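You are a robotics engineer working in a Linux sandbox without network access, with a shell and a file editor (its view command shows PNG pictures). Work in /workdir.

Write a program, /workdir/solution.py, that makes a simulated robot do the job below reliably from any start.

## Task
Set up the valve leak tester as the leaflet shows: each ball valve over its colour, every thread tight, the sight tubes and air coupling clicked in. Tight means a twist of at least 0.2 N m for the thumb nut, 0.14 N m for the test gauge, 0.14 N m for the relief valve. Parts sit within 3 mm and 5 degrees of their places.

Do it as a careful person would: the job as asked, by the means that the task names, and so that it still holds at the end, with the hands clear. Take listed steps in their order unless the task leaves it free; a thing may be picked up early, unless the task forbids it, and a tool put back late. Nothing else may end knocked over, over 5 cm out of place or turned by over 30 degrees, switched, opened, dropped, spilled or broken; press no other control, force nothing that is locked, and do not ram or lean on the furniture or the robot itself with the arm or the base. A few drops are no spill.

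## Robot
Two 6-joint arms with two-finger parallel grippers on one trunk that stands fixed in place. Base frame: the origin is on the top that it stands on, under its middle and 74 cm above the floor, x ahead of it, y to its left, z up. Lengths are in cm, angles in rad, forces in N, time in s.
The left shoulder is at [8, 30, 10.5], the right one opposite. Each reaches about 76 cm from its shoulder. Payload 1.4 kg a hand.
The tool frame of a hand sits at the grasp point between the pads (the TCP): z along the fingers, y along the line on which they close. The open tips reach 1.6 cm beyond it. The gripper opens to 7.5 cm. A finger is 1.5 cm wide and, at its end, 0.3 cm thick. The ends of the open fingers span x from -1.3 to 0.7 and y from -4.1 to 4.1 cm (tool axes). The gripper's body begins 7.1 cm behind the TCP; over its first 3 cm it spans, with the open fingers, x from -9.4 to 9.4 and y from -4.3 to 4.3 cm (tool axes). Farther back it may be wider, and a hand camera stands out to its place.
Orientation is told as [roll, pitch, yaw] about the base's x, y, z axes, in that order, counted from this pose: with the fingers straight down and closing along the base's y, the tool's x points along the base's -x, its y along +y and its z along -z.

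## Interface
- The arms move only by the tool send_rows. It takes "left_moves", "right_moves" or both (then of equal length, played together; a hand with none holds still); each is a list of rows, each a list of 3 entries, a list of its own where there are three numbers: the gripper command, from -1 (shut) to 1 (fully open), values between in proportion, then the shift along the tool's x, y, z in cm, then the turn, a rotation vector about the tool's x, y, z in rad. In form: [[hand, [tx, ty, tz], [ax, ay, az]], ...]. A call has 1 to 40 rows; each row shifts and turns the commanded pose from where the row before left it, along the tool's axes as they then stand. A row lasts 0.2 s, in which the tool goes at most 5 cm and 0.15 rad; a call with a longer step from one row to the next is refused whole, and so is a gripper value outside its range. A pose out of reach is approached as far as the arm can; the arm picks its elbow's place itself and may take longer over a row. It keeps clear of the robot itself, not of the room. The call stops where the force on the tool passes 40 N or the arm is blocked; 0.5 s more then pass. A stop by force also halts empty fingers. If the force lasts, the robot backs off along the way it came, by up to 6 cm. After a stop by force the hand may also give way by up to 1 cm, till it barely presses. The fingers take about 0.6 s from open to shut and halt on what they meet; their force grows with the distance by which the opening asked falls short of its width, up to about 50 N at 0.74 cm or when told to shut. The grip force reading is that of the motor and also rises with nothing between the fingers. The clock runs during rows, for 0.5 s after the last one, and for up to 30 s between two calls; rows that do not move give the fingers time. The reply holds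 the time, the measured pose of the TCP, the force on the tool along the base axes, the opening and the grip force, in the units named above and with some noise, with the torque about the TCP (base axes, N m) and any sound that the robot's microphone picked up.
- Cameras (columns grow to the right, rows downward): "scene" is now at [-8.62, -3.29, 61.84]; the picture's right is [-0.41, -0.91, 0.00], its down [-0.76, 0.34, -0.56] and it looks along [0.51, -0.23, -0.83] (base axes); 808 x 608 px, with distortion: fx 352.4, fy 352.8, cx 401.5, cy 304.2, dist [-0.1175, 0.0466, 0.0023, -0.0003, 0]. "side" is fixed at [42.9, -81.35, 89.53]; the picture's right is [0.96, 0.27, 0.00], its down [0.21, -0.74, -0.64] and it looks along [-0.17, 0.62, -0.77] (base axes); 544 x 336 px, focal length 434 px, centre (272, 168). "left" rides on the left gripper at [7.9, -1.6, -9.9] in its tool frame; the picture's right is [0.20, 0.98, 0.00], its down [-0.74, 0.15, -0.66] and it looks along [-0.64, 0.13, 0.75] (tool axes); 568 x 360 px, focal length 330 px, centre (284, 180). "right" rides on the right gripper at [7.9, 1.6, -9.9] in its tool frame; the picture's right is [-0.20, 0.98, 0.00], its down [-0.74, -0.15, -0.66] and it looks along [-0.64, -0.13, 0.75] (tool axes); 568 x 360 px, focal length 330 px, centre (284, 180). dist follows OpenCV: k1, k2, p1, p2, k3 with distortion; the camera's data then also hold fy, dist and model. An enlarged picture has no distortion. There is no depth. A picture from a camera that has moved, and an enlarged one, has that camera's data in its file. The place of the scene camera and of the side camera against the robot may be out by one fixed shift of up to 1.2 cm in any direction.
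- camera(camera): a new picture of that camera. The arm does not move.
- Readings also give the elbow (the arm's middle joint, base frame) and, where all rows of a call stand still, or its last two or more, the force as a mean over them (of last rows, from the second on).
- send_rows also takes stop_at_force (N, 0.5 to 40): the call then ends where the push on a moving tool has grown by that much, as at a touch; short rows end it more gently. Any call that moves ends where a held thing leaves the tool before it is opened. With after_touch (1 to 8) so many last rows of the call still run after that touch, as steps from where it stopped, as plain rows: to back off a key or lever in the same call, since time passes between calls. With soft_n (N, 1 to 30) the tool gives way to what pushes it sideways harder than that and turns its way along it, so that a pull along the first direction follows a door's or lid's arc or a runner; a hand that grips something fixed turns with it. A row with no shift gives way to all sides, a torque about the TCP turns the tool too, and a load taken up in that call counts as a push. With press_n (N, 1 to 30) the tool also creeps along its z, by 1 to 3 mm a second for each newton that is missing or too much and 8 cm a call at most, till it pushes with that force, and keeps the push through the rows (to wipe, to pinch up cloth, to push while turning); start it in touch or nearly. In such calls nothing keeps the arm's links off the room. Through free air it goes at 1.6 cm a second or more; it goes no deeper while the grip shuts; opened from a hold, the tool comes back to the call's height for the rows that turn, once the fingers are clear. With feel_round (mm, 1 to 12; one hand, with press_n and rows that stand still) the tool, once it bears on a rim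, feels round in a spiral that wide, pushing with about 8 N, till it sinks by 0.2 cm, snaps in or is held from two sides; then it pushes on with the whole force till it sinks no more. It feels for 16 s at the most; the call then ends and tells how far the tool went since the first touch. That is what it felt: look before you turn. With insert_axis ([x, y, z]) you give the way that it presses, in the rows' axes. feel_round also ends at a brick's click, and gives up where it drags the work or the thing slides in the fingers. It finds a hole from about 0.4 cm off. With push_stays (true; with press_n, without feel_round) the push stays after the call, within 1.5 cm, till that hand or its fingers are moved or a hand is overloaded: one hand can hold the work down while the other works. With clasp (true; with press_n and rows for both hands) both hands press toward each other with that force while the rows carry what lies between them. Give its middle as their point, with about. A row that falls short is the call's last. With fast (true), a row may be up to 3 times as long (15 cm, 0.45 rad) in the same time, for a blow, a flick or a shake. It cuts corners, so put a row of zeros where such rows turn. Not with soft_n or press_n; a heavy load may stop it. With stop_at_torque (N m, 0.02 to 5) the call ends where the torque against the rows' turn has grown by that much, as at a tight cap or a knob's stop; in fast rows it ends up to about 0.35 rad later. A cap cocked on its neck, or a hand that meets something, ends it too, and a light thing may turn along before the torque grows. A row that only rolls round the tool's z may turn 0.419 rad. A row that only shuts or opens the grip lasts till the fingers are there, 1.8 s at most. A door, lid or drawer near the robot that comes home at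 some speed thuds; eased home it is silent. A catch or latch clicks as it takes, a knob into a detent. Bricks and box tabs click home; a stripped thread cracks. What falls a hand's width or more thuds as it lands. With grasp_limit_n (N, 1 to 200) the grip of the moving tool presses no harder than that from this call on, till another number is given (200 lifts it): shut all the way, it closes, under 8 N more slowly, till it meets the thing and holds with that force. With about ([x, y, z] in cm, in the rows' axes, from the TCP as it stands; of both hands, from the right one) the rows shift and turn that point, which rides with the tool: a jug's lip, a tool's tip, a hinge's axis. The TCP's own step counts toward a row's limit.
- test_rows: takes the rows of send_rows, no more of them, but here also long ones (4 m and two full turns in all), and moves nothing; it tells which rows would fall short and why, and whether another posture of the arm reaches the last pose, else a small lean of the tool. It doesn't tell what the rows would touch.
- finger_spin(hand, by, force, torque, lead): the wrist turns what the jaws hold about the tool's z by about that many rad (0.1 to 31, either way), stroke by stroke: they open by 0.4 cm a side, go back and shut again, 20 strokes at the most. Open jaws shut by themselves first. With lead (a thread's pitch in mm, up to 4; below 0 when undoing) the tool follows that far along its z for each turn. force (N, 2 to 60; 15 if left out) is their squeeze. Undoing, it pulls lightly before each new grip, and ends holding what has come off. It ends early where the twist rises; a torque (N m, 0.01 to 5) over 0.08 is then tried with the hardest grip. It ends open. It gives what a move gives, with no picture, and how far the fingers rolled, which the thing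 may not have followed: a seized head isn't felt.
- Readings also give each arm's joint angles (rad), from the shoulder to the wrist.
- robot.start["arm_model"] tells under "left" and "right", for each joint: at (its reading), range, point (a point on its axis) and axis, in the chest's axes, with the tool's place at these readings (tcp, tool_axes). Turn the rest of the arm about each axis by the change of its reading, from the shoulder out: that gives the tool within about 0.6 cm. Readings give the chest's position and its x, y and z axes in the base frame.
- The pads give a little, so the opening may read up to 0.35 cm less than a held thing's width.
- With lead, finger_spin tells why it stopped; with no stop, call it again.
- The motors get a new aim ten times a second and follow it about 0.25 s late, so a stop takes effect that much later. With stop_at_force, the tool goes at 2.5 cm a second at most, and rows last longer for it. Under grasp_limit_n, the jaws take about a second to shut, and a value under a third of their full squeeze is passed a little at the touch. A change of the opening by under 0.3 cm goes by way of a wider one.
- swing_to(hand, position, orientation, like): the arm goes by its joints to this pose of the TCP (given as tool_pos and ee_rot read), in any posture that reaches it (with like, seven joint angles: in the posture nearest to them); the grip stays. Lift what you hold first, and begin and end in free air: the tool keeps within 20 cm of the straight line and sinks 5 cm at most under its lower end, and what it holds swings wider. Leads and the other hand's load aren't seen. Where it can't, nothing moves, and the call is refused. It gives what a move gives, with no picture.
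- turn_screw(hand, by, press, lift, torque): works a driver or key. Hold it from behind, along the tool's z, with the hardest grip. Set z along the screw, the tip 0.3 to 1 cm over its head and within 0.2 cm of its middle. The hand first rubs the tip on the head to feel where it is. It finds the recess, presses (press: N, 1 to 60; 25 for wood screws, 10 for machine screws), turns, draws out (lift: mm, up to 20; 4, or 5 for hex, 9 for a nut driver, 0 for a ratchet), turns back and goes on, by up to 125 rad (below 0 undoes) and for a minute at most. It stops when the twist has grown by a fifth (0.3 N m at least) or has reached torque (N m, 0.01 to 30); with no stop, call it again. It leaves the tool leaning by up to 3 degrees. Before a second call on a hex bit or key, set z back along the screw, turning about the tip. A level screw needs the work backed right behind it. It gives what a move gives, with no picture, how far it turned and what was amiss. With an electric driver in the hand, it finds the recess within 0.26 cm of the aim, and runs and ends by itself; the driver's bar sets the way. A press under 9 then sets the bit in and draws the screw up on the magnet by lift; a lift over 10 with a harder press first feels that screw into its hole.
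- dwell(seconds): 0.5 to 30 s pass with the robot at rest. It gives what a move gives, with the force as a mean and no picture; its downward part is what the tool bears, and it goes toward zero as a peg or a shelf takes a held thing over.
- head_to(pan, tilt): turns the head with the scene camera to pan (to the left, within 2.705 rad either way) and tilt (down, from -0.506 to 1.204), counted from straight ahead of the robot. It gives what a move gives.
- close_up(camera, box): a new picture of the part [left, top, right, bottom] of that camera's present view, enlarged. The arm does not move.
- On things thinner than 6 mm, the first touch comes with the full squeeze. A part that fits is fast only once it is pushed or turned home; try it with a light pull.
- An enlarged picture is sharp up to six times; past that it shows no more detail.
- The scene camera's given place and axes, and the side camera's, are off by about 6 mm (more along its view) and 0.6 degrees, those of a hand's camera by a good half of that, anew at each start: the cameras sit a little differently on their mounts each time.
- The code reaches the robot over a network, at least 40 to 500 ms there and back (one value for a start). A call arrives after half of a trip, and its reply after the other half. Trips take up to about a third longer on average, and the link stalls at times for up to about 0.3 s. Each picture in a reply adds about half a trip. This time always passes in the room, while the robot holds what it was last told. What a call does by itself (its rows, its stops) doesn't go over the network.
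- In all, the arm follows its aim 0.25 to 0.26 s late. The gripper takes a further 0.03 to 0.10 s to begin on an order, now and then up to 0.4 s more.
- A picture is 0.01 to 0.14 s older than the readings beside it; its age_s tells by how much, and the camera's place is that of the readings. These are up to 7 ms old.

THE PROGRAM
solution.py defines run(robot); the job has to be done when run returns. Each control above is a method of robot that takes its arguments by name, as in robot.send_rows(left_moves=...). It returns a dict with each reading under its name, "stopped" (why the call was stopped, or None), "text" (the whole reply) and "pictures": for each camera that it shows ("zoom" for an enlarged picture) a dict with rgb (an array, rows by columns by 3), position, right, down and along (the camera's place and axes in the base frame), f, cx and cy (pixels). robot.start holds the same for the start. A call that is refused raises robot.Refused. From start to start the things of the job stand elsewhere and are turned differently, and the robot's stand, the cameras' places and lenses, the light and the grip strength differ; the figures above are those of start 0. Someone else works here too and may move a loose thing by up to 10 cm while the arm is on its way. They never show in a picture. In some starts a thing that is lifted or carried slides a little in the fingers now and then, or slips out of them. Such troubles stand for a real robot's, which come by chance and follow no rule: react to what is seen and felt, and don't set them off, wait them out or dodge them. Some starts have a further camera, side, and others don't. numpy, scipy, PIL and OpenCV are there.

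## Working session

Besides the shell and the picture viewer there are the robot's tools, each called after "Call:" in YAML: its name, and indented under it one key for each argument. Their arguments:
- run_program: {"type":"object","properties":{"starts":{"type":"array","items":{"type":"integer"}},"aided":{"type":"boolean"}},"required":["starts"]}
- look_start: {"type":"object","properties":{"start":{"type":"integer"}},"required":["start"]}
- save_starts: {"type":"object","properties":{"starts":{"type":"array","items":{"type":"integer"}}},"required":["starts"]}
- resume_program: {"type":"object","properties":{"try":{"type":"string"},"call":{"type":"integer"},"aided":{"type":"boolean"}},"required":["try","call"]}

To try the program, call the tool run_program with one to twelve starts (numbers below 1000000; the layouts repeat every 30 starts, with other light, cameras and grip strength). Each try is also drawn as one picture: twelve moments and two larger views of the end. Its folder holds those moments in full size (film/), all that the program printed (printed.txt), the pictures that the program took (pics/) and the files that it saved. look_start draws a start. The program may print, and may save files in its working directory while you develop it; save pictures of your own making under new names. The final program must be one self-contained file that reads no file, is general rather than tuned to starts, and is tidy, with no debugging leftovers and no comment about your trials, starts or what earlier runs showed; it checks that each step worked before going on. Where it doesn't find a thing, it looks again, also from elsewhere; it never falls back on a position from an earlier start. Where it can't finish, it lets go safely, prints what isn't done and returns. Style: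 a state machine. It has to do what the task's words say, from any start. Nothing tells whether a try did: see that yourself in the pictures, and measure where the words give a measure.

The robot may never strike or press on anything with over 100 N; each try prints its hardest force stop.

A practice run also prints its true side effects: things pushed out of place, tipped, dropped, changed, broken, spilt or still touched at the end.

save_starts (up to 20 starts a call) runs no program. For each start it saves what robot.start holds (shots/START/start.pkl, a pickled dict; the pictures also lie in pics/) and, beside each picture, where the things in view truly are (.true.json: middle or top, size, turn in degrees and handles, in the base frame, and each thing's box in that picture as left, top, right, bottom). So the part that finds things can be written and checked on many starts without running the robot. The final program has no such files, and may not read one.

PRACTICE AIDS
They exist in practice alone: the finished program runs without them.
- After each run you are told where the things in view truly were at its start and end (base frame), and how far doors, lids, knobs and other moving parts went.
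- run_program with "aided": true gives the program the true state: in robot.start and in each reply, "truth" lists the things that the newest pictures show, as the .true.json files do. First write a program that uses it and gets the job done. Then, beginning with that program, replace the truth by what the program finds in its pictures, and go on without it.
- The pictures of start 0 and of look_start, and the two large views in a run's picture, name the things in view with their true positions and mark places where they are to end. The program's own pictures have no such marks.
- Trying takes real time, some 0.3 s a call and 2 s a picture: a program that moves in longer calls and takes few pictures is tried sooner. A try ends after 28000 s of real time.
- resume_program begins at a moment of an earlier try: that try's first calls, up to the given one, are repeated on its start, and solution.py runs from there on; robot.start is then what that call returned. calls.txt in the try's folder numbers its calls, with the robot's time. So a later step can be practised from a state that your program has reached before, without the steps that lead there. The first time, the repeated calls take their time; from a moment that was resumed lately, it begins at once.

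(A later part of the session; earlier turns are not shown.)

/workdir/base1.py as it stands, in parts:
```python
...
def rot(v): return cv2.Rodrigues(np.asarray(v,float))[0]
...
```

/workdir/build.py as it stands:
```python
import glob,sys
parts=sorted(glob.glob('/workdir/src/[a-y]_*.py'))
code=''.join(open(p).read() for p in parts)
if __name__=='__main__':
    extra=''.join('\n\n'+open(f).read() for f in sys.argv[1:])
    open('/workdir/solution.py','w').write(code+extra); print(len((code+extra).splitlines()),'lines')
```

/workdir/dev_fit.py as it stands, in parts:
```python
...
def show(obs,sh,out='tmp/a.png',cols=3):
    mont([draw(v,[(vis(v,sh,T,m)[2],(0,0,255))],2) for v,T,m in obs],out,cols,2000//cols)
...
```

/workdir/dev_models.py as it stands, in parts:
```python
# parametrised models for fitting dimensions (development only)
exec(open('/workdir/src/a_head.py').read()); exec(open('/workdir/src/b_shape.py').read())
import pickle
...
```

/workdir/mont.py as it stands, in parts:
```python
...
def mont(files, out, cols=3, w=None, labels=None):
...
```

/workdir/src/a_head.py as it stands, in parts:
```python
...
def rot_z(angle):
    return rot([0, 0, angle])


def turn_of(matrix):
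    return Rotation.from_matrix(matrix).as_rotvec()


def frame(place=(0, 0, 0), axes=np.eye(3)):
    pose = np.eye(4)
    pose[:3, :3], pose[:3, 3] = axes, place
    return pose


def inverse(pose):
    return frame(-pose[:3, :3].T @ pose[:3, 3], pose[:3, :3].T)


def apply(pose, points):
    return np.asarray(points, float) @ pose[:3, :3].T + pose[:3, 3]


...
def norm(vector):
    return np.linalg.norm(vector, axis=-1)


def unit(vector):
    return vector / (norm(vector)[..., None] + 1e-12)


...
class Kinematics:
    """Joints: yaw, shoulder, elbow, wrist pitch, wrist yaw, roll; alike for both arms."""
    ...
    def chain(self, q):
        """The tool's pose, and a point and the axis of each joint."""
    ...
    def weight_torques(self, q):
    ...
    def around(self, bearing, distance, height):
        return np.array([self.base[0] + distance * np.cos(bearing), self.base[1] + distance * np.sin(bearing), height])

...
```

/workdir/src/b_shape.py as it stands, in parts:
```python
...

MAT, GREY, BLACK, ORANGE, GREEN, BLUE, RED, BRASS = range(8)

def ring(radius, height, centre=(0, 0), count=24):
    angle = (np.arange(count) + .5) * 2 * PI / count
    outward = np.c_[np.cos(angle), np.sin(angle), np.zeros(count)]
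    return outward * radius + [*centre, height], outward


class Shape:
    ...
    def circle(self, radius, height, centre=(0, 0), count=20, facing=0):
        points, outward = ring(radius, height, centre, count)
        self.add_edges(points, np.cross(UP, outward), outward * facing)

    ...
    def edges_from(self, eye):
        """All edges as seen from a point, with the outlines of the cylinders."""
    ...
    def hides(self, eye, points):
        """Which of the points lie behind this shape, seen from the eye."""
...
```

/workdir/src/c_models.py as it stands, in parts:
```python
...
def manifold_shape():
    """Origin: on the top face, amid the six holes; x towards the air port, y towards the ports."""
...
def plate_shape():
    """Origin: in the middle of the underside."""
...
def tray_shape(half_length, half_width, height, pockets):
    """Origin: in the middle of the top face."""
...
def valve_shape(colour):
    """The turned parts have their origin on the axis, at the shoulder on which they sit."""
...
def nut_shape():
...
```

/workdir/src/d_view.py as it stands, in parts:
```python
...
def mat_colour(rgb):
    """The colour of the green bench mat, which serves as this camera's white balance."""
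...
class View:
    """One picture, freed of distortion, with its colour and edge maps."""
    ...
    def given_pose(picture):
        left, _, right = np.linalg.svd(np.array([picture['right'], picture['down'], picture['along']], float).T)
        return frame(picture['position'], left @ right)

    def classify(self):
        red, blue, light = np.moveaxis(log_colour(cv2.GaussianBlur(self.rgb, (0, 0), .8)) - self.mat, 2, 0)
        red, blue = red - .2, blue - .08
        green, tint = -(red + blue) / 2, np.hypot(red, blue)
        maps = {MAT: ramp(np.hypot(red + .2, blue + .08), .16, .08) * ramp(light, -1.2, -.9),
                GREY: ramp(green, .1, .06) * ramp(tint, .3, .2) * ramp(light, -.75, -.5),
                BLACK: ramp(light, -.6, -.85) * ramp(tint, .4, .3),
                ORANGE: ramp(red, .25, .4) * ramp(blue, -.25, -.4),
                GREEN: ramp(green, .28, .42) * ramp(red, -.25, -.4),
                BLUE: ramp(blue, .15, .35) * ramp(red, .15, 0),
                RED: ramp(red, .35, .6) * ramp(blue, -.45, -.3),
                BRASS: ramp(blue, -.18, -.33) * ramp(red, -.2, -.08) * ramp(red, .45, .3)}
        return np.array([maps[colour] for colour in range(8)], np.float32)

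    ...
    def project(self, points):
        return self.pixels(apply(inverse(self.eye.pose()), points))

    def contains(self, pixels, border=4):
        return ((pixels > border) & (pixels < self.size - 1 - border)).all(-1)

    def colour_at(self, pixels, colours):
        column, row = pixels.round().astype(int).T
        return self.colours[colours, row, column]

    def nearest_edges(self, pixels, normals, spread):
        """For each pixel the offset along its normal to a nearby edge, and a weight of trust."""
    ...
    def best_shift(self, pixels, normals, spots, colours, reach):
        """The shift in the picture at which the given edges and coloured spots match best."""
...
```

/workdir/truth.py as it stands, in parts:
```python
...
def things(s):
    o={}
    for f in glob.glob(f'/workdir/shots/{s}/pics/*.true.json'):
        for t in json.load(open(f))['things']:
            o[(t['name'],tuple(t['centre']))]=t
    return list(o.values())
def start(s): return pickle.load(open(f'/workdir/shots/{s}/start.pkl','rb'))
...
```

View /workdir/tmp/a.png

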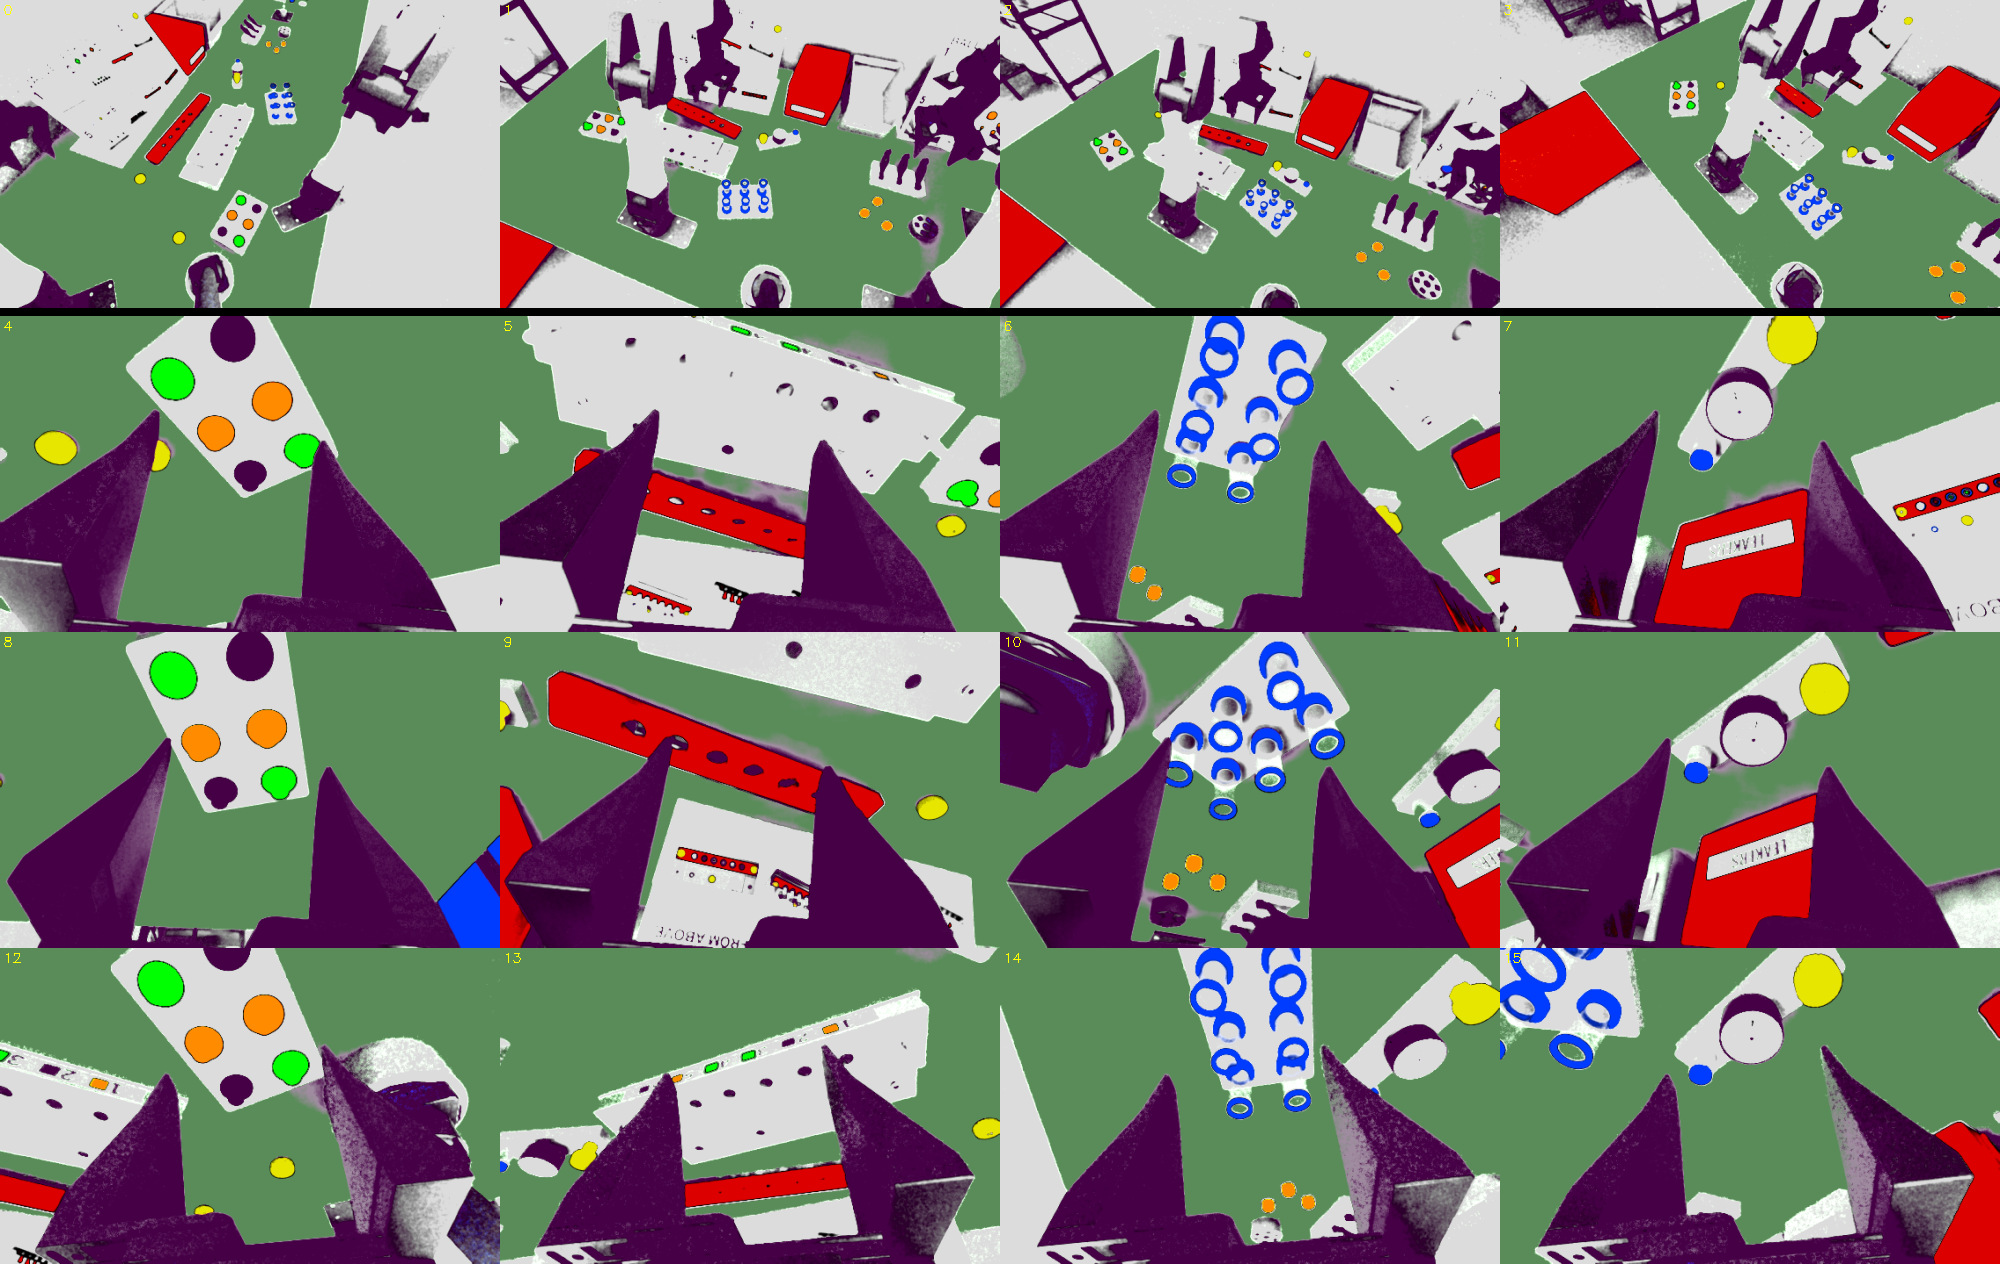

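```bash
cd /workdir; python3 - <<'E'
s=open('src/b_shape.py').read()
s=s.replace("MAT, GREY, BLACK, ORANGE, GREEN, BLUE, RED, BRASS = range(8)","MAT, GREY, BLACK, ORANGE, GREEN, BLUE, RED, BRASS, ANY_VALVE = range(9)\nVALVE_COLOURS = {BLACK: 'black', ORANGE: 'orange', GREEN: 'green'}")
open('src/b_shape.py','w').write(s)
s=open('src/d_view.py').read()
s=s.replace("        return np.array([maps[colour] for colour in range(8)], np.float32)","        maps[ANY_VALVE] = np.max([maps[colour] for colour in VALVE_COLOURS], 0)\n        return np.array([maps[colour] for colour in sorted(maps)], np.float32)")
open('src/d_view.py','w').write(s)
E
cat > src/e_world.py <<'E'


# ---------------------------------------------------------------- the filter

FIXED = (0, 0, 0, 0, 0, 0)
ROUGHLY_PLACED = (1., 1., .02, .002, .002, .1)
SEATED = (.03, .03, .02, .01, .01, 0)


class Node:
    """A thing or camera whose pose in its parent's frame is estimated."""

    def __init__(self, world, name, parent, local, doubt, shape=None):
        self.world, self.name, self.shape = world, name, shape
        self.slots = world.new_slots(6)
        self.put(parent, local, doubt)
        world.nodes.append(self)

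    def put(self, parent, local, doubt):
        self.parent, self.local = parent, local
        self.world.forget(self.slots, doubt)

    def move_to(self, parent, pose, doubt):
        """Hangs the node on another parent; the pose is given in the base frame."""
        self.put(parent, inverse(parent.pose()) @ pose if parent else pose, doubt)

    def loosen(self, doubt):
        self.world.covariance[self.slots, self.slots] += np.square(doubt)

    def stepped(self):
        step = self.world.step[self.slots]
        return frame(self.local[:3, 3] + step[:3], rot(step[3:]) @ self.local[:3, :3])

    def commit(self):
        self.local = self.stepped()

    def pose(self):
        return self.parent.pose() @ self.stepped() if self.parent else self.stepped()

    def place(self):
        return self.pose()[:3, 3]

    def family(self):
        return [self] + [member for node in self.world.nodes if node.parent is self for member in node.family()]

    def add_slopes(self, slopes, points, directions):
        """Adds how far points on this node go along the directions for a step of each unknown."""
        axes = self.parent.pose()[:3, :3] if self.parent else np.eye(3)
        slopes[:, self.slots] += np.c_[directions @ axes, np.cross(points - self.place(), directions) @ axes]
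        if self.parent:
            self.parent.add_slopes(slopes, points, directions)


class Tool:
    """The true pose of the tool: the joint readings plus offset, sag, play and a passing error."""
    OFFSET = np.full(6, .035)
    SAG = np.array([0, .012, .008, .008, .008, 0])
    PLAY = np.array([.004, .002, .002, .002, .004, .004])
    PASSING = np.array([.002, .002, .002, .003, .003, .004])
    name, shape, parent = 'tool', None, None

    def __init__(self, world, kinematics, joints):
        self.world, self.kinematics = world, kinematics
        self.slots = world.new_slots(24)
        world.forget(self.slots, np.r_[self.OFFSET, self.SAG, self.PLAY, self.PASSING])
        self.errors = np.zeros((4, 6))
        self.joints, self.sides, self.cache = joints, np.zeros(6), (None, None)
        world.nodes.append(self)

    def factors(self, joints, sides):
        sag = self.kinematics.weight_torques(joints) / [1, 5, 5, 2, 1, 1] - [0, 1.2, 1, 0, 0, 0]
        return np.array([np.ones(6), sag, sides, np.ones(6)])

    def set_joints(self, joints, sides):
        self.kept(np.exp(-np.abs(joints - self.joints).max() / .5 - np.abs(sides - self.sides) / 4))
        self.joints, self.sides, self.cache = joints, sides.copy(), (None, None)

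    def kept(self, share):
        """Keeps a share of the passing error and makes room for a new one."""
        slots, covariance = self.slots[18:], self.world.covariance
        self.errors[3] *= share
        covariance[slots] *= np.reshape(share, (-1, 1))
        covariance[:, slots] *= share
        covariance[slots, slots] += (1 - np.square(share)) * self.PASSING ** 2
        self.cache = (None, None)

    def state(self):
        errors = self.errors + self.world.step[self.slots].reshape(4, 6)
        if self.cache[0] != errors.tobytes():
            factors = self.factors(self.joints, self.sides)
            self.cache = errors.tobytes(), (*self.kinematics.chain(self.joints + (errors * factors).sum(0)), factors)
        return self.cache[1]

    def pose(self):
        return self.state()[0]

    def commit(self):
        self.errors += self.world.step[self.slots].reshape(4, 6)

    def joints_for(self, pose, sides):
        """The readings at which the tool truly has this pose."""
        true = self.kinematics.solve(pose)
        return true - (self.errors * self.factors(true, sides)).sum(0)

    def add_slopes(self, slopes, points, directions):
        _, origins, axes, factors = self.state()
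        per_joint = (np.cross(points[:, None] - origins, directions[:, None]) * axes).sum(2)
        slopes[:, self.slots] += (per_joint[:, None] * factors).reshape(-1, 24)


class Sight:
    """The edges and spots of one thing that a view should show."""

    def __init__(self, view, thing, screens):
        self.view, self.thing = view, thing
        pose, camera = thing.pose(), view.eye.pose()
        eye = apply(inverse(pose), camera[:3, 3])
        edges, spots = thing.shape.edges_from(eye), thing.shape.spots
        points, sides = np.vstack([edges[:, :3], spots[:, :3]]), np.vstack([edges[:, 6:], spots[:, 3:6]])
        placed = apply(pose, points)
        seen = apply(inverse(camera), placed)
        pixels = view.pixels(seen)
        shown = (((eye - points) * sides).sum(1) >= 0) & (seen[:, 2] > 3) & view.contains(pixels)
        if view.eye.parent:
            shown &= seen[:, 1] < .4 * seen[:, 2]
        for screen, to_screen in screens:
            if shown.any():
                shown[shown] = ~screen.shape.hides(apply(to_screen, camera[:3, 3]), apply(to_screen, placed[shown]))
        self.edges, self.spots = edges[shown[:len(edges)]], spots[shown[len(edges):]]

    def edge_pixels(self):
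        pose = self.thing.pose()
        pixels = self.view.project(apply(pose, self.edges[:, :3]))
        ahead = self.view.project(apply(pose, self.edges[:, :3] + .01 * self.edges[:, 3:6]))
        return pixels, unit(ahead - pixels)[:, ::-1] * [-1, 1]

    def spot_pixels(self):
        return self.view.project(apply(self.thing.pose(), self.spots[:, :3])), self.spots[:, 6].astype(int)

    def slopes(self, local_points, normals):
        """How far the pixels of these points go along the normals for a step of each unknown."""
        points, camera = apply(self.thing.pose(), local_points), self.view.eye.pose()
        seen = apply(inverse(camera), points)
        directions = np.c_[np.broadcast_to(normals, (len(seen), 2)), -(normals * seen[:, :2]).sum(1) / seen[:, 2]]
        directions = directions * self.view.focal / seen[:, 2:] @ camera[:3, :3].T
        slopes = np.zeros((len(points), len(self.thing.world.step)))
        self.thing.add_slopes(slopes, points, directions)
        self.view.eye.add_slopes(slopes, points, -directions)
        return slopes

    def edge_match(self):
        return self.view.nearest_edges(*self.edge_pixels(), 1.2)[1] if len(self.edges) else np.zeros(0)

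    def colour_match(self):
        return self.view.colour_at(*self.spot_pixels())


class World:
    """All estimated poses with their joint covariance."""

    def __init__(self):
        self.nodes, self.covariance, self.step = [], np.zeros((0, 0)), np.zeros(0)
        self.random = np.random.default_rng(0)

    def new_slots(self, count):
        self.covariance, self.step = np.pad(self.covariance, (0, count)), np.pad(self.step, (0, count))
        return np.arange(len(self.step) - count, len(self.step))

    def forget(self, slots, doubt):
        self.covariance[slots], self.covariance[:, slots] = 0, 0
        self.covariance[slots, slots] = np.square(doubt)

    def sights(self, view, things):
        screens = [(node, inverse(node.pose())) for node in self.nodes if node.shape]
        return [Sight(view, thing, screens) for thing in things if thing.shape]

    def rate(self, view, things):
        """How well edges and colours match as things stand, and how many edge points show."""
        sights = self.sights(view, things)
        edges = np.concatenate([sight.edge_match() for sight in sights])
        colours = np.concatenate([sight.colour_match() for sight in sights])
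        return edges.mean() if len(edges) else 0., colours.mean() if len(colours) > 2 else 1., len(edges)

    def solve(self, slopes, offsets, weights):
        """The most likely step for these offsets; returns the covariance that goes with it."""
        used = np.flatnonzero(np.abs(slopes).max(0) > 1e-6)
        part, spread = slopes[:, used], self.covariance[:, used]
        information = part.T @ (part * weights[:, None])
        gain = spread @ np.linalg.inv(np.eye(len(used)) + information @ spread[used])
        self.step = gain @ (part.T @ (weights * (offsets + part @ self.step[used])))
        covariance = self.covariance - gain @ information @ spread.T
        return (covariance + covariance.T) / 2

    def guesses(self, view, sights):
        """Steps that bring the things near their match, from a search as wide as the doubt."""
        edges = [sight.edge_pixels() for sight in sights]
        spots = [sight.spot_pixels() for sight in sights]
        pixels, normals = (np.concatenate(parts) for parts in zip(*edges))
        spot_pixels, colours = (np.concatenate(parts) for parts in zip(*spots))
        slopes = np.array([np.vstack([sight.slopes(getattr(sight, kind)[:, :3], axis)
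                                      for kind in ('edges', 'spots') for sight in sights]) for axis in np.eye(2)])
        values, vectors = np.linalg.eigh(self.covariance)
        samples = (vectors * np.sqrt(values.clip(0))) @ self.random.normal(size=(len(values), 40))
        moves = (slopes @ samples).T
        warps = moves - moves.mean(1, keepdims=True)
        reach = int(np.clip(3 * moves.mean(1).std(0).max() + 5, 6, 90))
        count = int(np.clip(2 * warps.var(), 1, 40))
        warps[0] = 0
        found = []
        for warp in warps[:count]:
            shift, score = view.best_shift(pixels + warp[:len(pixels)], normals, spot_pixels + warp[len(pixels):],
                                           colours, reach)
            found.append((score, (warp + shift).T.ravel()))
        steps = []
        for _, offsets in sorted(found, key=lambda pair: -pair[0])[:1 + count // 10]:
            self.step = np.zeros_like(self.step)
            self.solve(slopes.reshape(len(offsets), -1), offsets, np.full(len(offsets), 5 / len(offsets)))
            steps.append(self.step)
        return steps

    def refine(self, view, things):
        covariance = self.covariance
        for spreads in ((3, 2.2, 1.6), (1.3, 1.1, 1.)):
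            sights = [sight for sight in self.sights(view, things) if len(sight.edges)]
            for spread in spreads if sights else ():
                edges = [sight.edge_pixels() for sight in sights]
                slopes = np.vstack([sight.slopes(sight.edges[:, :3], edge[1]) for sight, edge in zip(sights, edges)])
                offsets, weights = view.nearest_edges(*(np.concatenate(parts) for parts in zip(*edges)), spread)
                covariance = self.solve(slopes, offsets, weights / spread ** 2 / (1 + len(weights) / 150))
        return covariance

    def fit(self, view, things, least=.55, keep=True):
        """Fits the things to the view; returns the match, or 0 and changes nothing if it is poor."""
        sights = self.sights(view, things)
        if sum(len(sight.edges) for sight in sights) < 25:
            return 0.
        best = (0., None, None)
        for step in self.guesses(view, sights):
            self.step = step
            covariance = self.refine(view, things)
            edges, colours, count = self.rate(view, things)
            if count >= 25 and colours > .5 and edges > max(least, best[0]):
                best = (edges, self.step, covariance)
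        if best[0] and keep:
            _, self.step, self.covariance = best
            for node in self.nodes:
                node.commit()
        self.step = np.zeros_like(self.step)
        return best[0]


def search(view, thing, centre, radius, turns=72, cell=.4):
    """Slides and turns a thing's colours over the bench; returns the scores and the poses."""
    pose = thing.pose()
    groups = []
    for member in thing.family():
        spots = member.shape.spots[member.shape.spots[:, 5] > .5]
        points = apply(inverse(pose) @ member.pose(), spots[:, :3]) + pose[2, 3] * UP
        groups += [(int(colour), points[spots[:, 6] == colour]) for colour in np.unique(spots[:, 6])]
    own = groups[0][1]
    low, high = own.min(0) - 2.2, own.max(0) + 2.2
    rim = [(x, y, own[0, 2] / 2) for i, x in enumerate(np.linspace(low[0], high[0], 6))
           for j, y in enumerate(np.linspace(low[1], high[1], 4)) if i in (0, 5) or j in (0, 3)]
    groups.append((MAT, np.array(rim)))
    inner = int(radius / cell)
    border = int(max(norm(points[:, :2]).max() for _, points in groups) / cell) + 2
    ticks = np.arange(-inner - border, inner + border + 1) * cell
    grid = np.dstack(np.meshgrid(ticks + centre[0], ticks + centre[1], indexing='ij'))
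    layers = {}

    def layer(colour, height):
        if (colour, height) not in layers:
            pixels = view.project(np.dstack([grid, np.full(grid.shape[:2], height)])).astype(np.float32)
            flat = cv2.remap(view.colours[colour], pixels[..., 0], pixels[..., 1], cv2.INTER_LINEAR)
            layers[colour, height] = cv2.GaussianBlur(flat, (0, 0), .6)
        return layers[colour, height]

    size = 2 * inner + 1
    scores, yaws = np.zeros((size, size), np.float32), np.zeros((size, size))
    for yaw in np.arange(turns) * 2 * PI / turns:
        score = np.ones_like(scores)
        for colour, points in groups:
            total = np.zeros_like(scores)
            for x, y, z in points @ rot_z(yaw).T:
                row, column = border + round(x / cell), border + round(y / cell)
                total += layer(colour, round(z * 2) / 2)[row:row + size, column:column + size]
            score *= total / len(points) + .02
        yaws[score > scores] = yaw
        scores = np.maximum(scores, score)
    found = []
    for _ in range(4):
        row, column = np.unravel_index(scores.argmax(), scores.shape)
        found.append((scores[row, column] ** (1 / len(groups)),
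                      frame([*grid[row + border, column + border], pose[2, 3]], rot_z(yaws[row, column]))))
        cv2.circle(scores, (int(column), int(row)), int(2.6 / cell), 0, -1)
    return found
E
cat > t_find.py <<'E'
import build; exec(build.code); import truth,pickle,time,sys; from mont import mont
np.set_printoptions(suppress=True,linewidth=200)
GRID=[(x,y) for x in(-4.6,0,4.6) for y in(-2.3,2.3)]
def kit(w):
    o={}
    o['manifold']=Node(w,'manifold',None,frame([0,0,BLOCK_TOP]),FIXED,manifold_shape()); o['plate']=Node(w,'plate',None,frame([0,0,1.2]),FIXED,plate_shape())
    for n,h,sh in(('valves',2.3,lambda:valve_shape(ANY_VALVE)),('tubes',1.6,tube_shape)):
        t=o[n]=Node(w,n,None,frame([0,0,h]),FIXED,tray_shape(6.8,4.4,h,GRID))
        for p in GRID: Node(w,'p',t,frame([*p,0]),SEATED,sh())
    t=o['fit']=Node(w,'fit',None,frame([0,0,1.7]),FIXED,tray_shape(6.6,1.7,1.7,[(-5,0),(0,0),(5,0)]))
    for x,sh in((-5,relief_shape),(0,gauge_shape),(5,coupling_shape)): Node(w,'p',t,frame([x,0,0]),SEATED,sh())
    o['nut']=Node(w,'nut',None,frame(),FIXED,nut_shape()); return o
if __name__=='__main__':
  for s in range(0,30):
    p=truth.start(s)['pictures']['scene']; w=World(); eye=Node(w,'eye',None,View.given_pose(p),FIXED); v=View(p,mat_colour(p['rgb']),eye); o=kit(w); T=truth.things(s); t0=time.time(); line=f'{s:2d}'
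    for n,tn in(('manifold',None),('plate','clamp plate'),('valves','ball valve'),('tubes','sight tube'),('fit','test gauge'),('nut','thumb nut')):
        f=search(v,o[n],(30,10),70,1 if n=='nut' else 48,.3 if n=='nut' else .5); c=[t['centre'][:2] for t in T if t['name']==tn]
        if n=='nut': line+=' nut '+' '.join(f'{a:.2f}/{min([norm(b[:2,3]-x) for x in c]+[99]):.0f}' for a,b in f)
        elif n=='manifold': line+=f' M {f[0][0]:.2f} {f[0][1][:2,3].round().astype(int)}'
        else: line+=f' {n[:2]} {f[0][0]:.2f}/{norm(f[0][1][:2,3]-np.mean(c,0)) if c else -1:.1f}'
    print(line,round(time.time()-t0,1))
E
python3 t_find.py
```

```text
 0 M 1.00 [ 34 -18] pl 0.85/1.2 va 0.77/0.2 tu 0.62/4.5 fi 0.80/0.6 nut 1.02/0 1.01/0 0.87/50 0.80/53 0.7
 1 M 0.84 [26 33] pl 0.67/8.0 va 0.70/88.6 tu 0.52/1.2 fi 0.90/0.8 nut 1.00/1 0.77/52 0.49/52 0.43/81 0.7
 2 M 0.80 [26 33] pl 0.68/3.6 va 0.71/110.4 tu 0.59/0.5 fi 0.89/0.4 nut 0.78/48 0.49/80 0.49/83 0.48/86 0.7
 3 M 0.90 [16 34] pl 0.71/0.9 va 0.70/0.6 tu 0.53/0.3 fi 0.84/0.5 nut 1.02/1 0.82/41 0.49/41 0.48/3 0.9
 4 M 0.85 [26 34] pl 0.73/5.3 va 0.70/80.5 tu 0.65/0.9 fi 0.88/1.0 nut 0.94/1 0.85/46 0.55/45 0.52/2 0.7
 5 M 0.88 [22 39] pl 0.67/43.4 va 0.75/56.6 tu 0.56/1.1 fi 0.86/1.2 nut 1.00/1 0.99/1 0.82/51 0.54/51 0.9
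 6 M 0.98 [ 30 -15] pl 0.91/2.1 va 0.78/1.2 tu 0.57/4.1 fi 0.84/1.7 nut 1.01/1 1.01/1 0.77/54 0.60/52 0.9
 7 M 1.01 [ 28 -14] pl 0.88/1.4 va 0.77/1.3 tu 0.60/6.6 fi 0.82/1.8 nut 1.01/2 1.01/1 0.75/47 0.57/82 0.9
 8 M 0.87 [20 39] pl 0.69/6.5 va 0.71/109.4 tu 0.47/1.2 fi 0.84/0.9 nut 0.83/46 0.74/1 0.46/83 0.43/77 0.8
 9 M 0.80 [26 35] pl 0.66/1.2 va 0.73/1.8 tu 0.58/0.4 fi 0.86/0.8 nut 0.84/42 0.74/2 0.51/43 0.42/77 0.7
10 M 0.90 [16 34] pl 0.67/36.9 va 0.75/1.0 tu 0.59/0.6 fi 0.84/0.4 nut 1.02/1 0.83/42 0.49/43 0.43/75 0.7
11 M 1.00 [ 32 -18] pl 0.91/0.8 va 0.73/0.4 tu 0.55/5.6 fi 0.60/0.8 nut 1.02/1 1.01/1 0.68/51 0.52/77 0.7
12 M 0.85 [25 35] pl 0.68/6.8 va 0.71/87.8 tu 0.64/1.0 fi 0.90/1.5 nut 0.90/1 0.78/44 0.43/77 0.43/45 0.7
13 M 0.84 [26 34] pl 0.76/4.3 va 0.73/0.3 tu 0.55/0.2 fi 0.85/0.1 nut 0.84/43 0.47/43 0.46/76 0.45/79 0.7
14 M 0.86 [26 35] pl 0.67/0.8 va 0.68/83.6 tu 0.48/0.7 fi 0.83/0.8 nut 1.01/0 1.01/1 0.83/50 0.52/2 0.7
15 M 0.88 [15 32] pl 0.67/39.6 va 0.67/2.7 tu 0.60/1.1 fi 0.83/1.4 nut 1.01/3 1.01/3 0.80/40 0.46/41 0.7
16 M 0.83 [26 34] pl 0.66/42.5 va 0.68/0.7 tu 0.61/0.8 fi 0.88/1.3 nut 1.01/1 0.78/45 0.45/44 0.43/79 0.7
17 M 0.82 [26 35] pl 0.69/5.2 va 0.71/91.8 tu 0.55/0.7 fi 0.85/0.7 nut 1.01/1 0.83/40 0.43/2 0.42/80 0.8
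18 M 0.84 [26 34] pl 0.66/7.3 va 0.71/0.9 tu 0.59/1.0 fi 0.86/0.9 nut 0.83/46 0.67/1 0.51/79 0.50/76 0.7
19 M 0.85 [17 34] pl 0.66/37.3 va 0.69/81.0 tu 0.59/1.1 fi 0.89/1.1 nut 1.01/1 0.86/41 0.82/0 0.45/78 0.7
20 M 0.82 [25 35] pl 0.66/43.6 va 0.70/0.4 tu 0.59/0.6 fi 0.86/1.1 nut 1.02/1 0.88/1 0.82/43 0.53/44 0.7
21 M 0.85 [20 40] pl 0.65/9.9 va 0.67/40.3 tu 0.61/1.0 fi 0.85/0.8 nut 0.99/1 0.80/43 0.48/2 0.47/44 0.7
22 M 0.83 [26 36] pl 0.65/37.8 va 0.69/89.7 tu 0.54/0.9 fi 0.88/1.3 nut 0.98/1 0.78/42 0.49/80 0.48/41 0.9
23 M 0.80 [24 30] pl 0.68/40.2 va 0.75/1.0 tu 0.54/0.4 fi 0.89/0.5 nut 1.02/1 0.87/39 0.55/38 0.44/2 0.9
24 M 0.82 [26 36] pl 0.66/6.0 va 0.71/50.8 tu 0.53/1.4 fi 0.85/1.1 nut 0.85/44 0.59/3 0.57/44 0.42/75 0.9
25 M 0.84 [26 34] pl 0.68/0.8 va 0.68/91.9 tu 0.53/1.0 fi 0.86/0.4 nut 1.01/1 0.82/39 0.54/40 0.49/75 0.9
26 M 0.88 [20 40] pl 0.67/31.9 va 0.67/91.3 tu 0.54/1.0 fi 0.83/0.9 nut 1.00/1 0.92/2 0.81/47 0.50/47 0.9
27 M 0.82 [26 34] pl 0.65/41.0 va 0.71/87.2 tu 0.56/0.1 fi 0.89/0.2 nut 1.01/0 0.79/0 0.76/49 0.49/47 0.8
28 M 0.89 [19 40] pl 0.68/32.9 va 0.65/1.6 tu 0.62/1.8 fi 0.81/2.3 nut 1.01/2 1.00/2 0.83/48 0.43/49 0.7
29 M 0.90 [20 40] pl 0.66/31.6 va 0.67/55.2 tu 0.53/1.1 fi 0.83/1.6 nut 1.01/1 1.01/1 0.81/51 0.48/52 0.8
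```

```bash
cd /workdir; python3 - <<'E'
s=open('src/e_world.py').read()
a=s.index("def search(")
s=s[:a]+'''def search(view, thing, centre, radius, cell=.4, turns=72):
    """Slides and turns a thing's colours over the bench; returns the best scores with their poses."""
    pose, members = thing.pose(), thing.family()
    groups = []
    for member in members:
        spots = member.shape.spots[member.shape.spots[:, 5] > .5]
        points = apply(inverse(pose) @ member.pose(), spots[:, :3]) + pose[2, 3] * UP
        groups.append((int(spots[0, 6]), points, 1 if member is thing else 1.5 / (len(members) - 1)))
    low, high = groups[0][1].min(0) - 2.2, groups[0][1].max(0) + 2.2
    rim = [(x, y, (low[2] + high[2]) / 4) for i, x in enumerate(np.linspace(low[0], high[0], 8))
           for j, y in enumerate(np.linspace(low[1], high[1], 4)) if i in (0, 7) or j in (0, 3)]
    groups.append((MAT, np.array(rim), 1))
    inner = int(radius / cell)
    border = int(max(norm(group[1][:, :2]).max() for group in groups) / cell) + 2
    ticks = np.arange(-inner - border, inner + border + 1) * cell
    grid = np.dstack(np.meshgrid(ticks + centre[0], ticks + centre[1], indexing='ij'))
    layers = {}

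    def layer(colour, height):
        if (colour, height) not in layers:
            pixels = view.project(np.dstack([grid, np.full(grid.shape[:2], height)])).astype(np.float32)
            flat = cv2.remap(view.colours[colour], pixels[..., 0], pixels[..., 1], cv2.INTER_LINEAR)
            layers[colour, height] = cv2.GaussianBlur(flat, (0, 0), .6)
        return layers[colour, height]

    size = 2 * inner + 1
    scores, yaws = np.zeros((size, size), np.float32), np.zeros((size, size))
    for yaw in np.arange(turns) * 2 * PI / turns:
        score = np.ones_like(scores)
        for colour, points, weight in groups:
            total = np.zeros_like(scores)
            for x, y, z in points @ rot_z(yaw).T:
                row, column = border + round(x / cell), border + round(y / cell)
                total += layer(colour, round(z * 2) / 2)[row:row + size, column:column + size]
            score *= (total / len(points)) ** weight
        yaws[score > scores] = yaw
        scores = np.maximum(scores, score)
    found = []
    for _ in range(4):
        row, column = np.unravel_index(scores.argmax(), scores.shape)
        found.append((scores[row, column] ** (1 / sum(group[2] for group in groups)),
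                      frame([*grid[row + border, column + border], pose[2, 3]], rot_z(yaws[row, column]))))
        cv2.circle(scores, (int(column), int(row)), int(2.6 / cell), 0, -1)
    return found
'''
open('src/e_world.py','w').write(s)
s=open('t_find.py').read()
s=s.replace("1 if n=='nut' else 48,.3 if n=='nut' else .5)",".3 if n=='nut' else .4,1 if n=='nut' else 72)")
s=s.replace("if c else -1:.1f}'","if c else -1:.1f}/{max([a for a,b in f if norm(b[:2,3]-f[0][1][:2,3])>12]+[0]):.2f}'").replace("for a,b in f)\n","for a,b in f[:3])\n")
open('t_find.py','w').write(s)
E
python3 t_find.py
```

```text
 0 M 0.98 [ 34 -18] pl 0.86/1.0/0.00 va 0.86/0.2/0.53 tu 0.70/0.2/0.00 fi 0.81/0.6/0.21 nut 1.00/0 0.99/0 0.86/51 2.4
 1 M 0.82 [26 34] pl 0.68/8.4/0.66 va 0.77/0.9/0.68 tu 0.71/0.7/0.00 fi 0.88/1.0/0.00 nut 0.98/1 0.75/52 0.47/52 2.2
 2 M 0.80 [26 34] pl 0.68/3.3/0.65 va 0.74/1.3/0.69 tu 0.69/0.6/0.00 fi 0.86/0.8/0.34 nut 0.76/48 0.47/47 0.46/83 2.2
 3 M 0.85 [16 34] pl 0.73/0.2/0.00 va 0.78/0.6/0.58 tu 0.70/0.5/0.00 fi 0.85/0.9/0.12 nut 1.00/1 0.79/41 0.46/41 2.4
 4 M 0.85 [27 34] pl 0.73/2.9/0.67 va 0.77/1.0/0.70 tu 0.69/1.2/0.00 fi 0.88/1.3/0.10 nut 0.93/1 0.85/46 0.52/45 2.3
 5 M 0.85 [22 38] pl 0.66/40.3/0.00 va 0.77/1.4/0.69 tu 0.71/1.0/0.00 fi 0.85/0.9/0.00 nut 0.99/1 0.97/1 0.79/51 2.3
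 6 M 0.96 [ 30 -14] pl 0.91/0.7/0.00 va 0.86/1.2/0.51 tu 0.60/1.3/0.00 fi 0.87/1.9/0.10 nut 0.99/1 0.99/1 0.75/54 2.6
 7 M 0.99 [ 28 -14] pl 0.83/1.6/0.00 va 0.85/1.4/0.50 tu 0.66/1.8/0.00 fi 0.81/2.0/0.18 nut 0.99/2 0.99/1 0.73/47 2.6
 8 M 0.84 [20 39] pl 0.67/6.8/0.63 va 0.72/0.5/0.69 tu 0.62/0.8/0.00 fi 0.86/0.9/0.00 nut 0.81/46 0.71/1 0.43/46 2.1
 9 M 0.78 [26 36] pl 0.65/1.3/0.64 va 0.81/1.7/0.64 tu 0.73/0.6/0.00 fi 0.84/0.6/0.19 nut 0.83/42 0.72/2 0.52/42 2.6
10 M 0.86 [16 34] pl 0.65/3.8/0.63 va 0.83/0.8/0.68 tu 0.70/0.4/0.00 fi 0.84/0.6/0.14 nut 1.00/1 0.80/42 0.52/43 2.3
11 M 0.98 [ 32 -19] pl 0.87/0.6/0.00 va 0.84/0.4/0.51 tu 0.59/1.0/0.00 fi 0.57/0.9/0.31 nut 1.00/1 0.99/1 0.67/51 2.4
12 M 0.84 [25 36] pl 0.68/7.0/0.64 va 0.77/1.0/0.70 tu 0.72/1.0/0.00 fi 0.86/1.3/0.00 nut 0.89/1 0.75/44 0.41/45 2.6
13 M 0.82 [26 35] pl 0.77/4.2/0.00 va 0.83/0.4/0.61 tu 0.71/0.3/0.00 fi 0.86/0.1/0.31 nut 0.80/43 0.45/43 0.43/76 2.5
14 M 0.83 [26 34] pl 0.71/2.7/0.66 va 0.70/0.7/0.69 tu 0.66/0.4/0.00 fi 0.84/0.7/0.14 nut 0.99/0 0.99/1 0.82/50 2.1
15 M 0.87 [15 32] pl 0.67/36.1/0.63 va 0.78/2.6/0.49 tu 0.69/1.0/0.00 fi 0.83/1.6/0.16 nut 0.99/3 0.99/3 0.78/40 2.1
16 M 0.83 [26 34] pl 0.65/41.3/0.63 va 0.75/0.8/0.57 tu 0.69/0.7/0.00 fi 0.88/0.8/0.27 nut 0.99/1 0.76/45 0.42/44 2.0
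17 M 0.80 [26 34] pl 0.69/3.5/0.67 va 0.79/1.5/0.68 tu 0.70/0.9/0.00 fi 0.87/0.7/0.00 nut 0.99/1 0.81/40 0.43/42 2.2
18 M 0.83 [26 34] pl 0.67/35.1/0.65 va 0.78/1.1/0.69 tu 0.71/0.7/0.00 fi 0.84/0.9/0.00 nut 0.82/46 0.65/1 0.53/45 2.6
19 M 0.84 [17 34] pl 0.66/34.8/0.63 va 0.76/1.0/0.68 tu 0.67/1.2/0.00 fi 0.86/1.0/0.00 nut 0.99/1 0.85/41 0.79/0 2.9
20 M 0.81 [25 35] pl 0.65/39.3/0.63 va 0.83/0.5/0.50 tu 0.74/0.9/0.00 fi 0.84/1.2/0.32 nut 1.00/1 0.86/1 0.79/43 2.7
21 M 0.83 [20 40] pl 0.66/9.6/0.65 va 0.74/1.1/0.68 tu 0.71/0.9/0.00 fi 0.85/0.8/0.14 nut 0.97/1 0.78/43 0.45/2 2.4
22 M 0.81 [26 36] pl 0.67/36.2/0.63 va 0.76/1.2/0.69 tu 0.68/0.6/0.00 fi 0.87/0.8/0.17 nut 0.96/1 0.75/42 0.46/80 2.3
23 M 0.78 [27 33] pl 0.66/38.0/0.00 va 0.82/1.3/0.50 tu 0.74/0.5/0.00 fi 0.87/0.7/0.00 nut 1.00/1 0.86/39 0.53/38 2.9
24 M 0.79 [26 35] pl 0.66/2.9/0.63 va 0.77/2.2/0.61 tu 0.71/1.3/0.00 fi 0.85/1.2/0.24 nut 0.84/44 0.57/3 0.55/44 3.1
25 M 0.83 [26 34] pl 0.66/1.1/0.63 va 0.73/0.7/0.67 tu 0.66/0.8/0.00 fi 0.84/0.7/0.24 nut 0.99/1 0.79/39 0.51/40 3.2
26 M 0.80 [19 39] pl 0.66/32.7/0.00 va 0.77/1.0/0.68 tu 0.64/1.3/0.00 fi 0.85/1.1/0.00 nut 0.98/1 0.90/2 0.79/47 2.6
27 M 0.79 [26 33] pl 0.63/56.6/0.62 va 0.78/0.2/0.69 tu 0.73/0.4/0.00 fi 0.85/0.2/0.18 nut 0.99/0 0.76/0 0.75/49 2.2
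28 M 0.85 [19 40] pl 0.67/30.7/0.63 va 0.75/1.7/0.51 tu 0.67/1.7/0.00 fi 0.84/2.2/0.00 nut 0.99/2 0.98/2 0.82/48 2.2
29 M 0.82 [20 39] pl 0.66/29.8/0.63 va 0.75/1.3/0.68 tu 0.70/1.2/0.00 fi 0.86/1.3/0.00 nut 0.99/1 0.99/1 0.78/51 2.2
```

```bash
cd /workdir; python3 - <<'E'
import build; exec(build.code); import truth; from mont import mont
ims=[]
for s in (0,3,6,5):
    p=truth.start(s)['pictures']['side']; w=World(); v=View(p,mat_colour(p['rgb']),Node(w,'e',None,View.given_pose(p),FIXED))
    im=cv2.resize(p['rgb'][:,:,::-1],None,fx=2,fy=2,interpolation=cv2.INTER_CUBIC)
    for z in range(0,61,10):
        for P in ring(4 if z else 7,z,count=16)[0]: cv2.circle(im,tuple((v.project(P)*2).astype(int)),1,(0,0,255),-1)
    ims.append(im); print(truth.start(s)['pictures']['scene']['position'])
mont(ims,'tmp/a.png',2,1000)
E
```

```text
[-8.62 -3.29 61.84]
[-9.7   4.37 61.41]
[-8.32 -2.65 61.88]
[-8.8   4.1  62.05]
```

View /workdir/tmp/a.png

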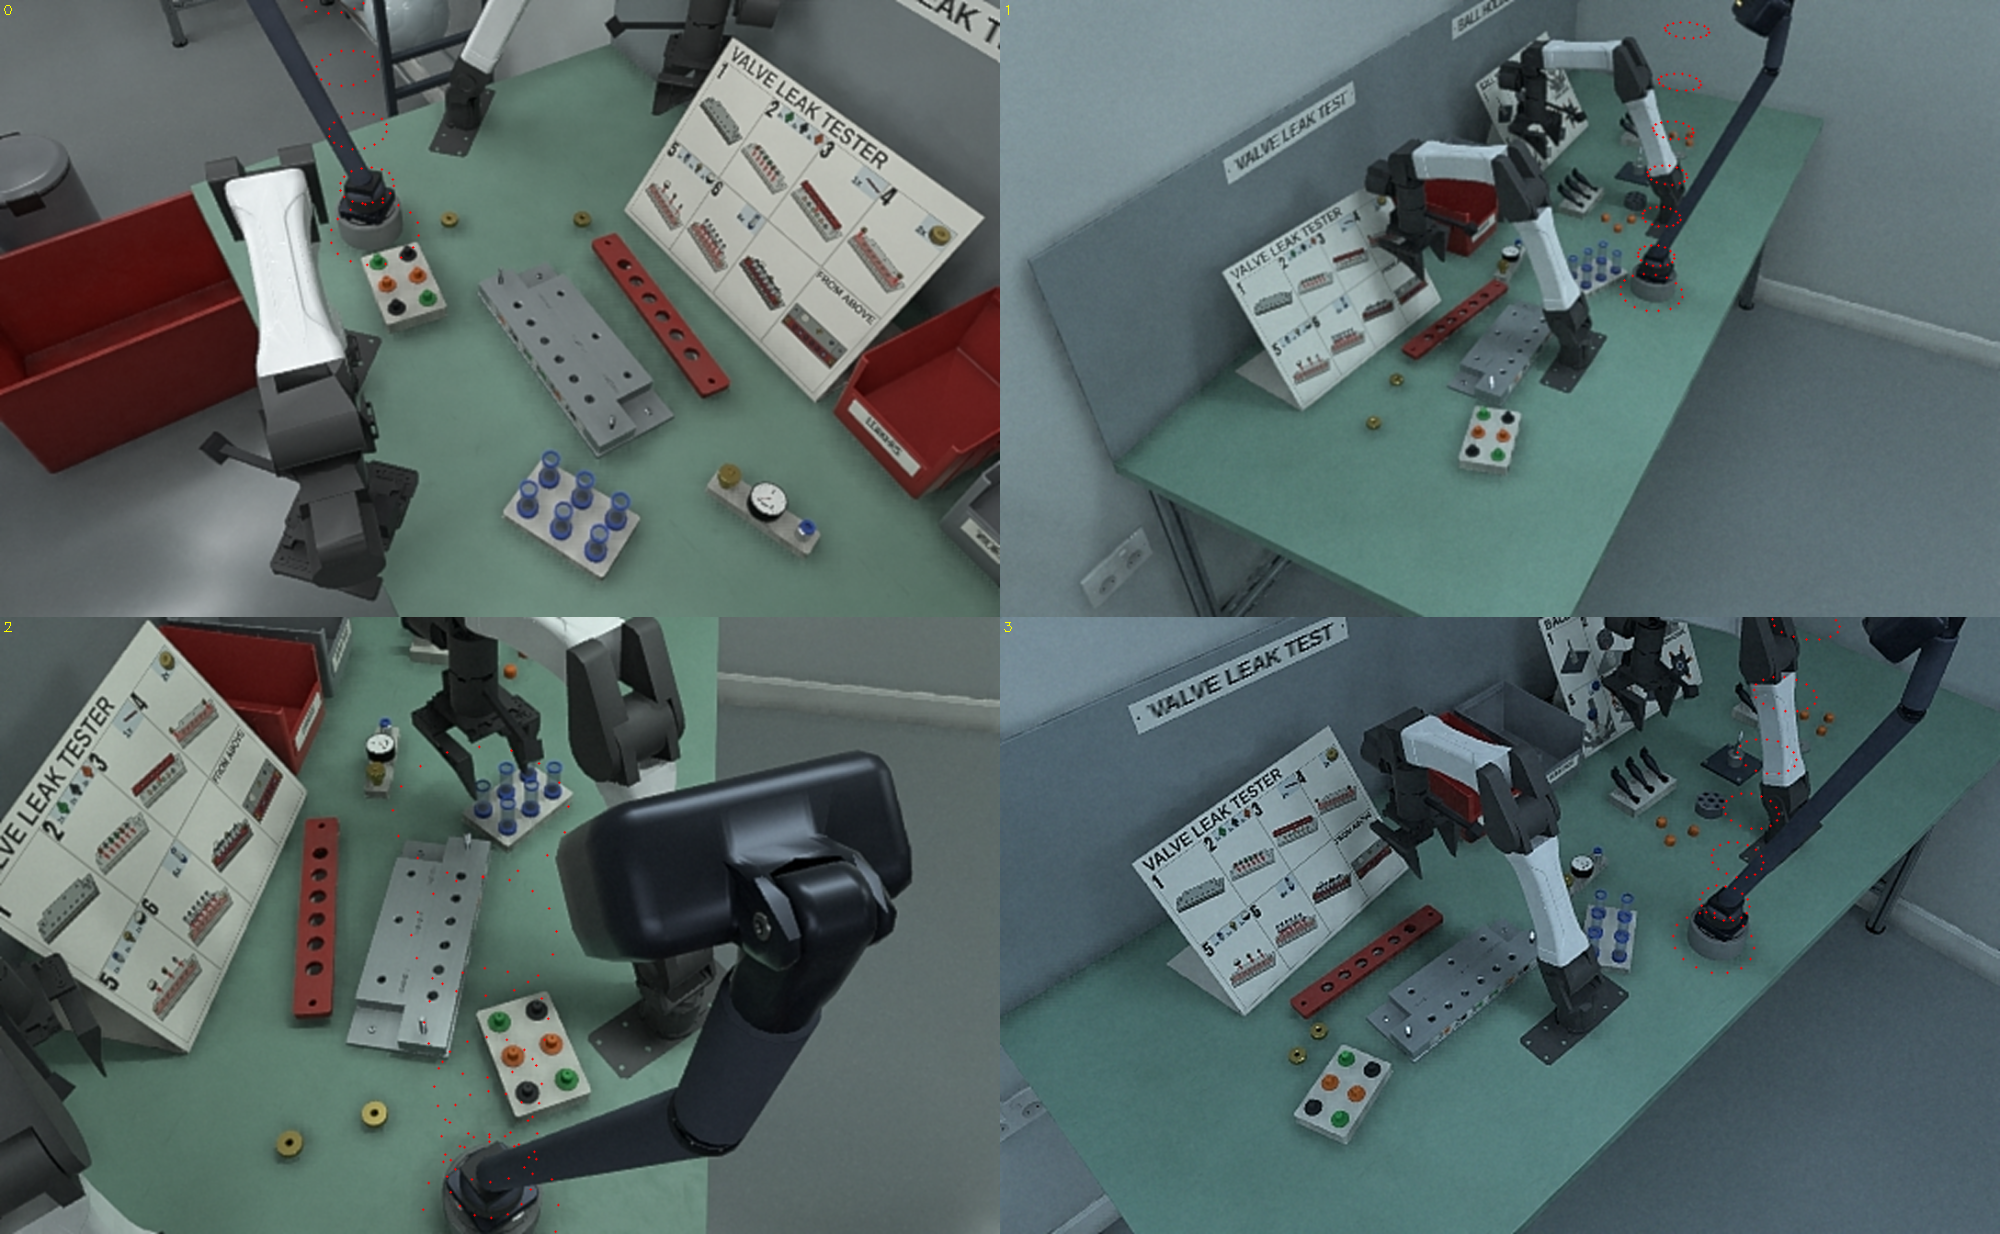

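```bash
cd /workdir; cat > exp_self.py <<'E'
import pickle
def run(robot):
    K=Kinematics('left'); out=[]
    T0=K.pose(K.around(0,24,12)); r=robot.swing_to(hand='left',position=list(T0[:3,3]),orientation=list(Rotation.from_matrix(T0[:3,:3]@FINGERS_DOWN).as_euler('xyz')))
    print(r['clock'],r['text'][:0])
    def row(A,B,g): D=inverse(A)@B; return [g,list(D[:3,3]),list(turn_of(D[:3,:3]))]
    for g in (-.2,):
      for z in (4.5,9):
        for tilt in (0,-.25,.25):
            for yaw in np.radians([-115,-90,-60,-30,0,30,60,90,115]):
                P=[T0]+[K.pose(K.around(0,d,z),yaw,tilt) for d in np.arange(22,4.9,-.5)]
                try: r=robot.test_rows(left_moves=[row(a,b,g) for a,b in zip(P,P[1:])]); t=r['text']
                except robot.Refused as e: t='REFUSED '+str(e)
                out.append((g,z,tilt,yaw,t))
    pickle.dump(out,open('self.pkl','wb')); print(out[4][-1][:900]); print({k:v for k,v in r.items() if k!='text'}.keys())
E
python3 build.py exp_self.py
```

```text
816 lines
```

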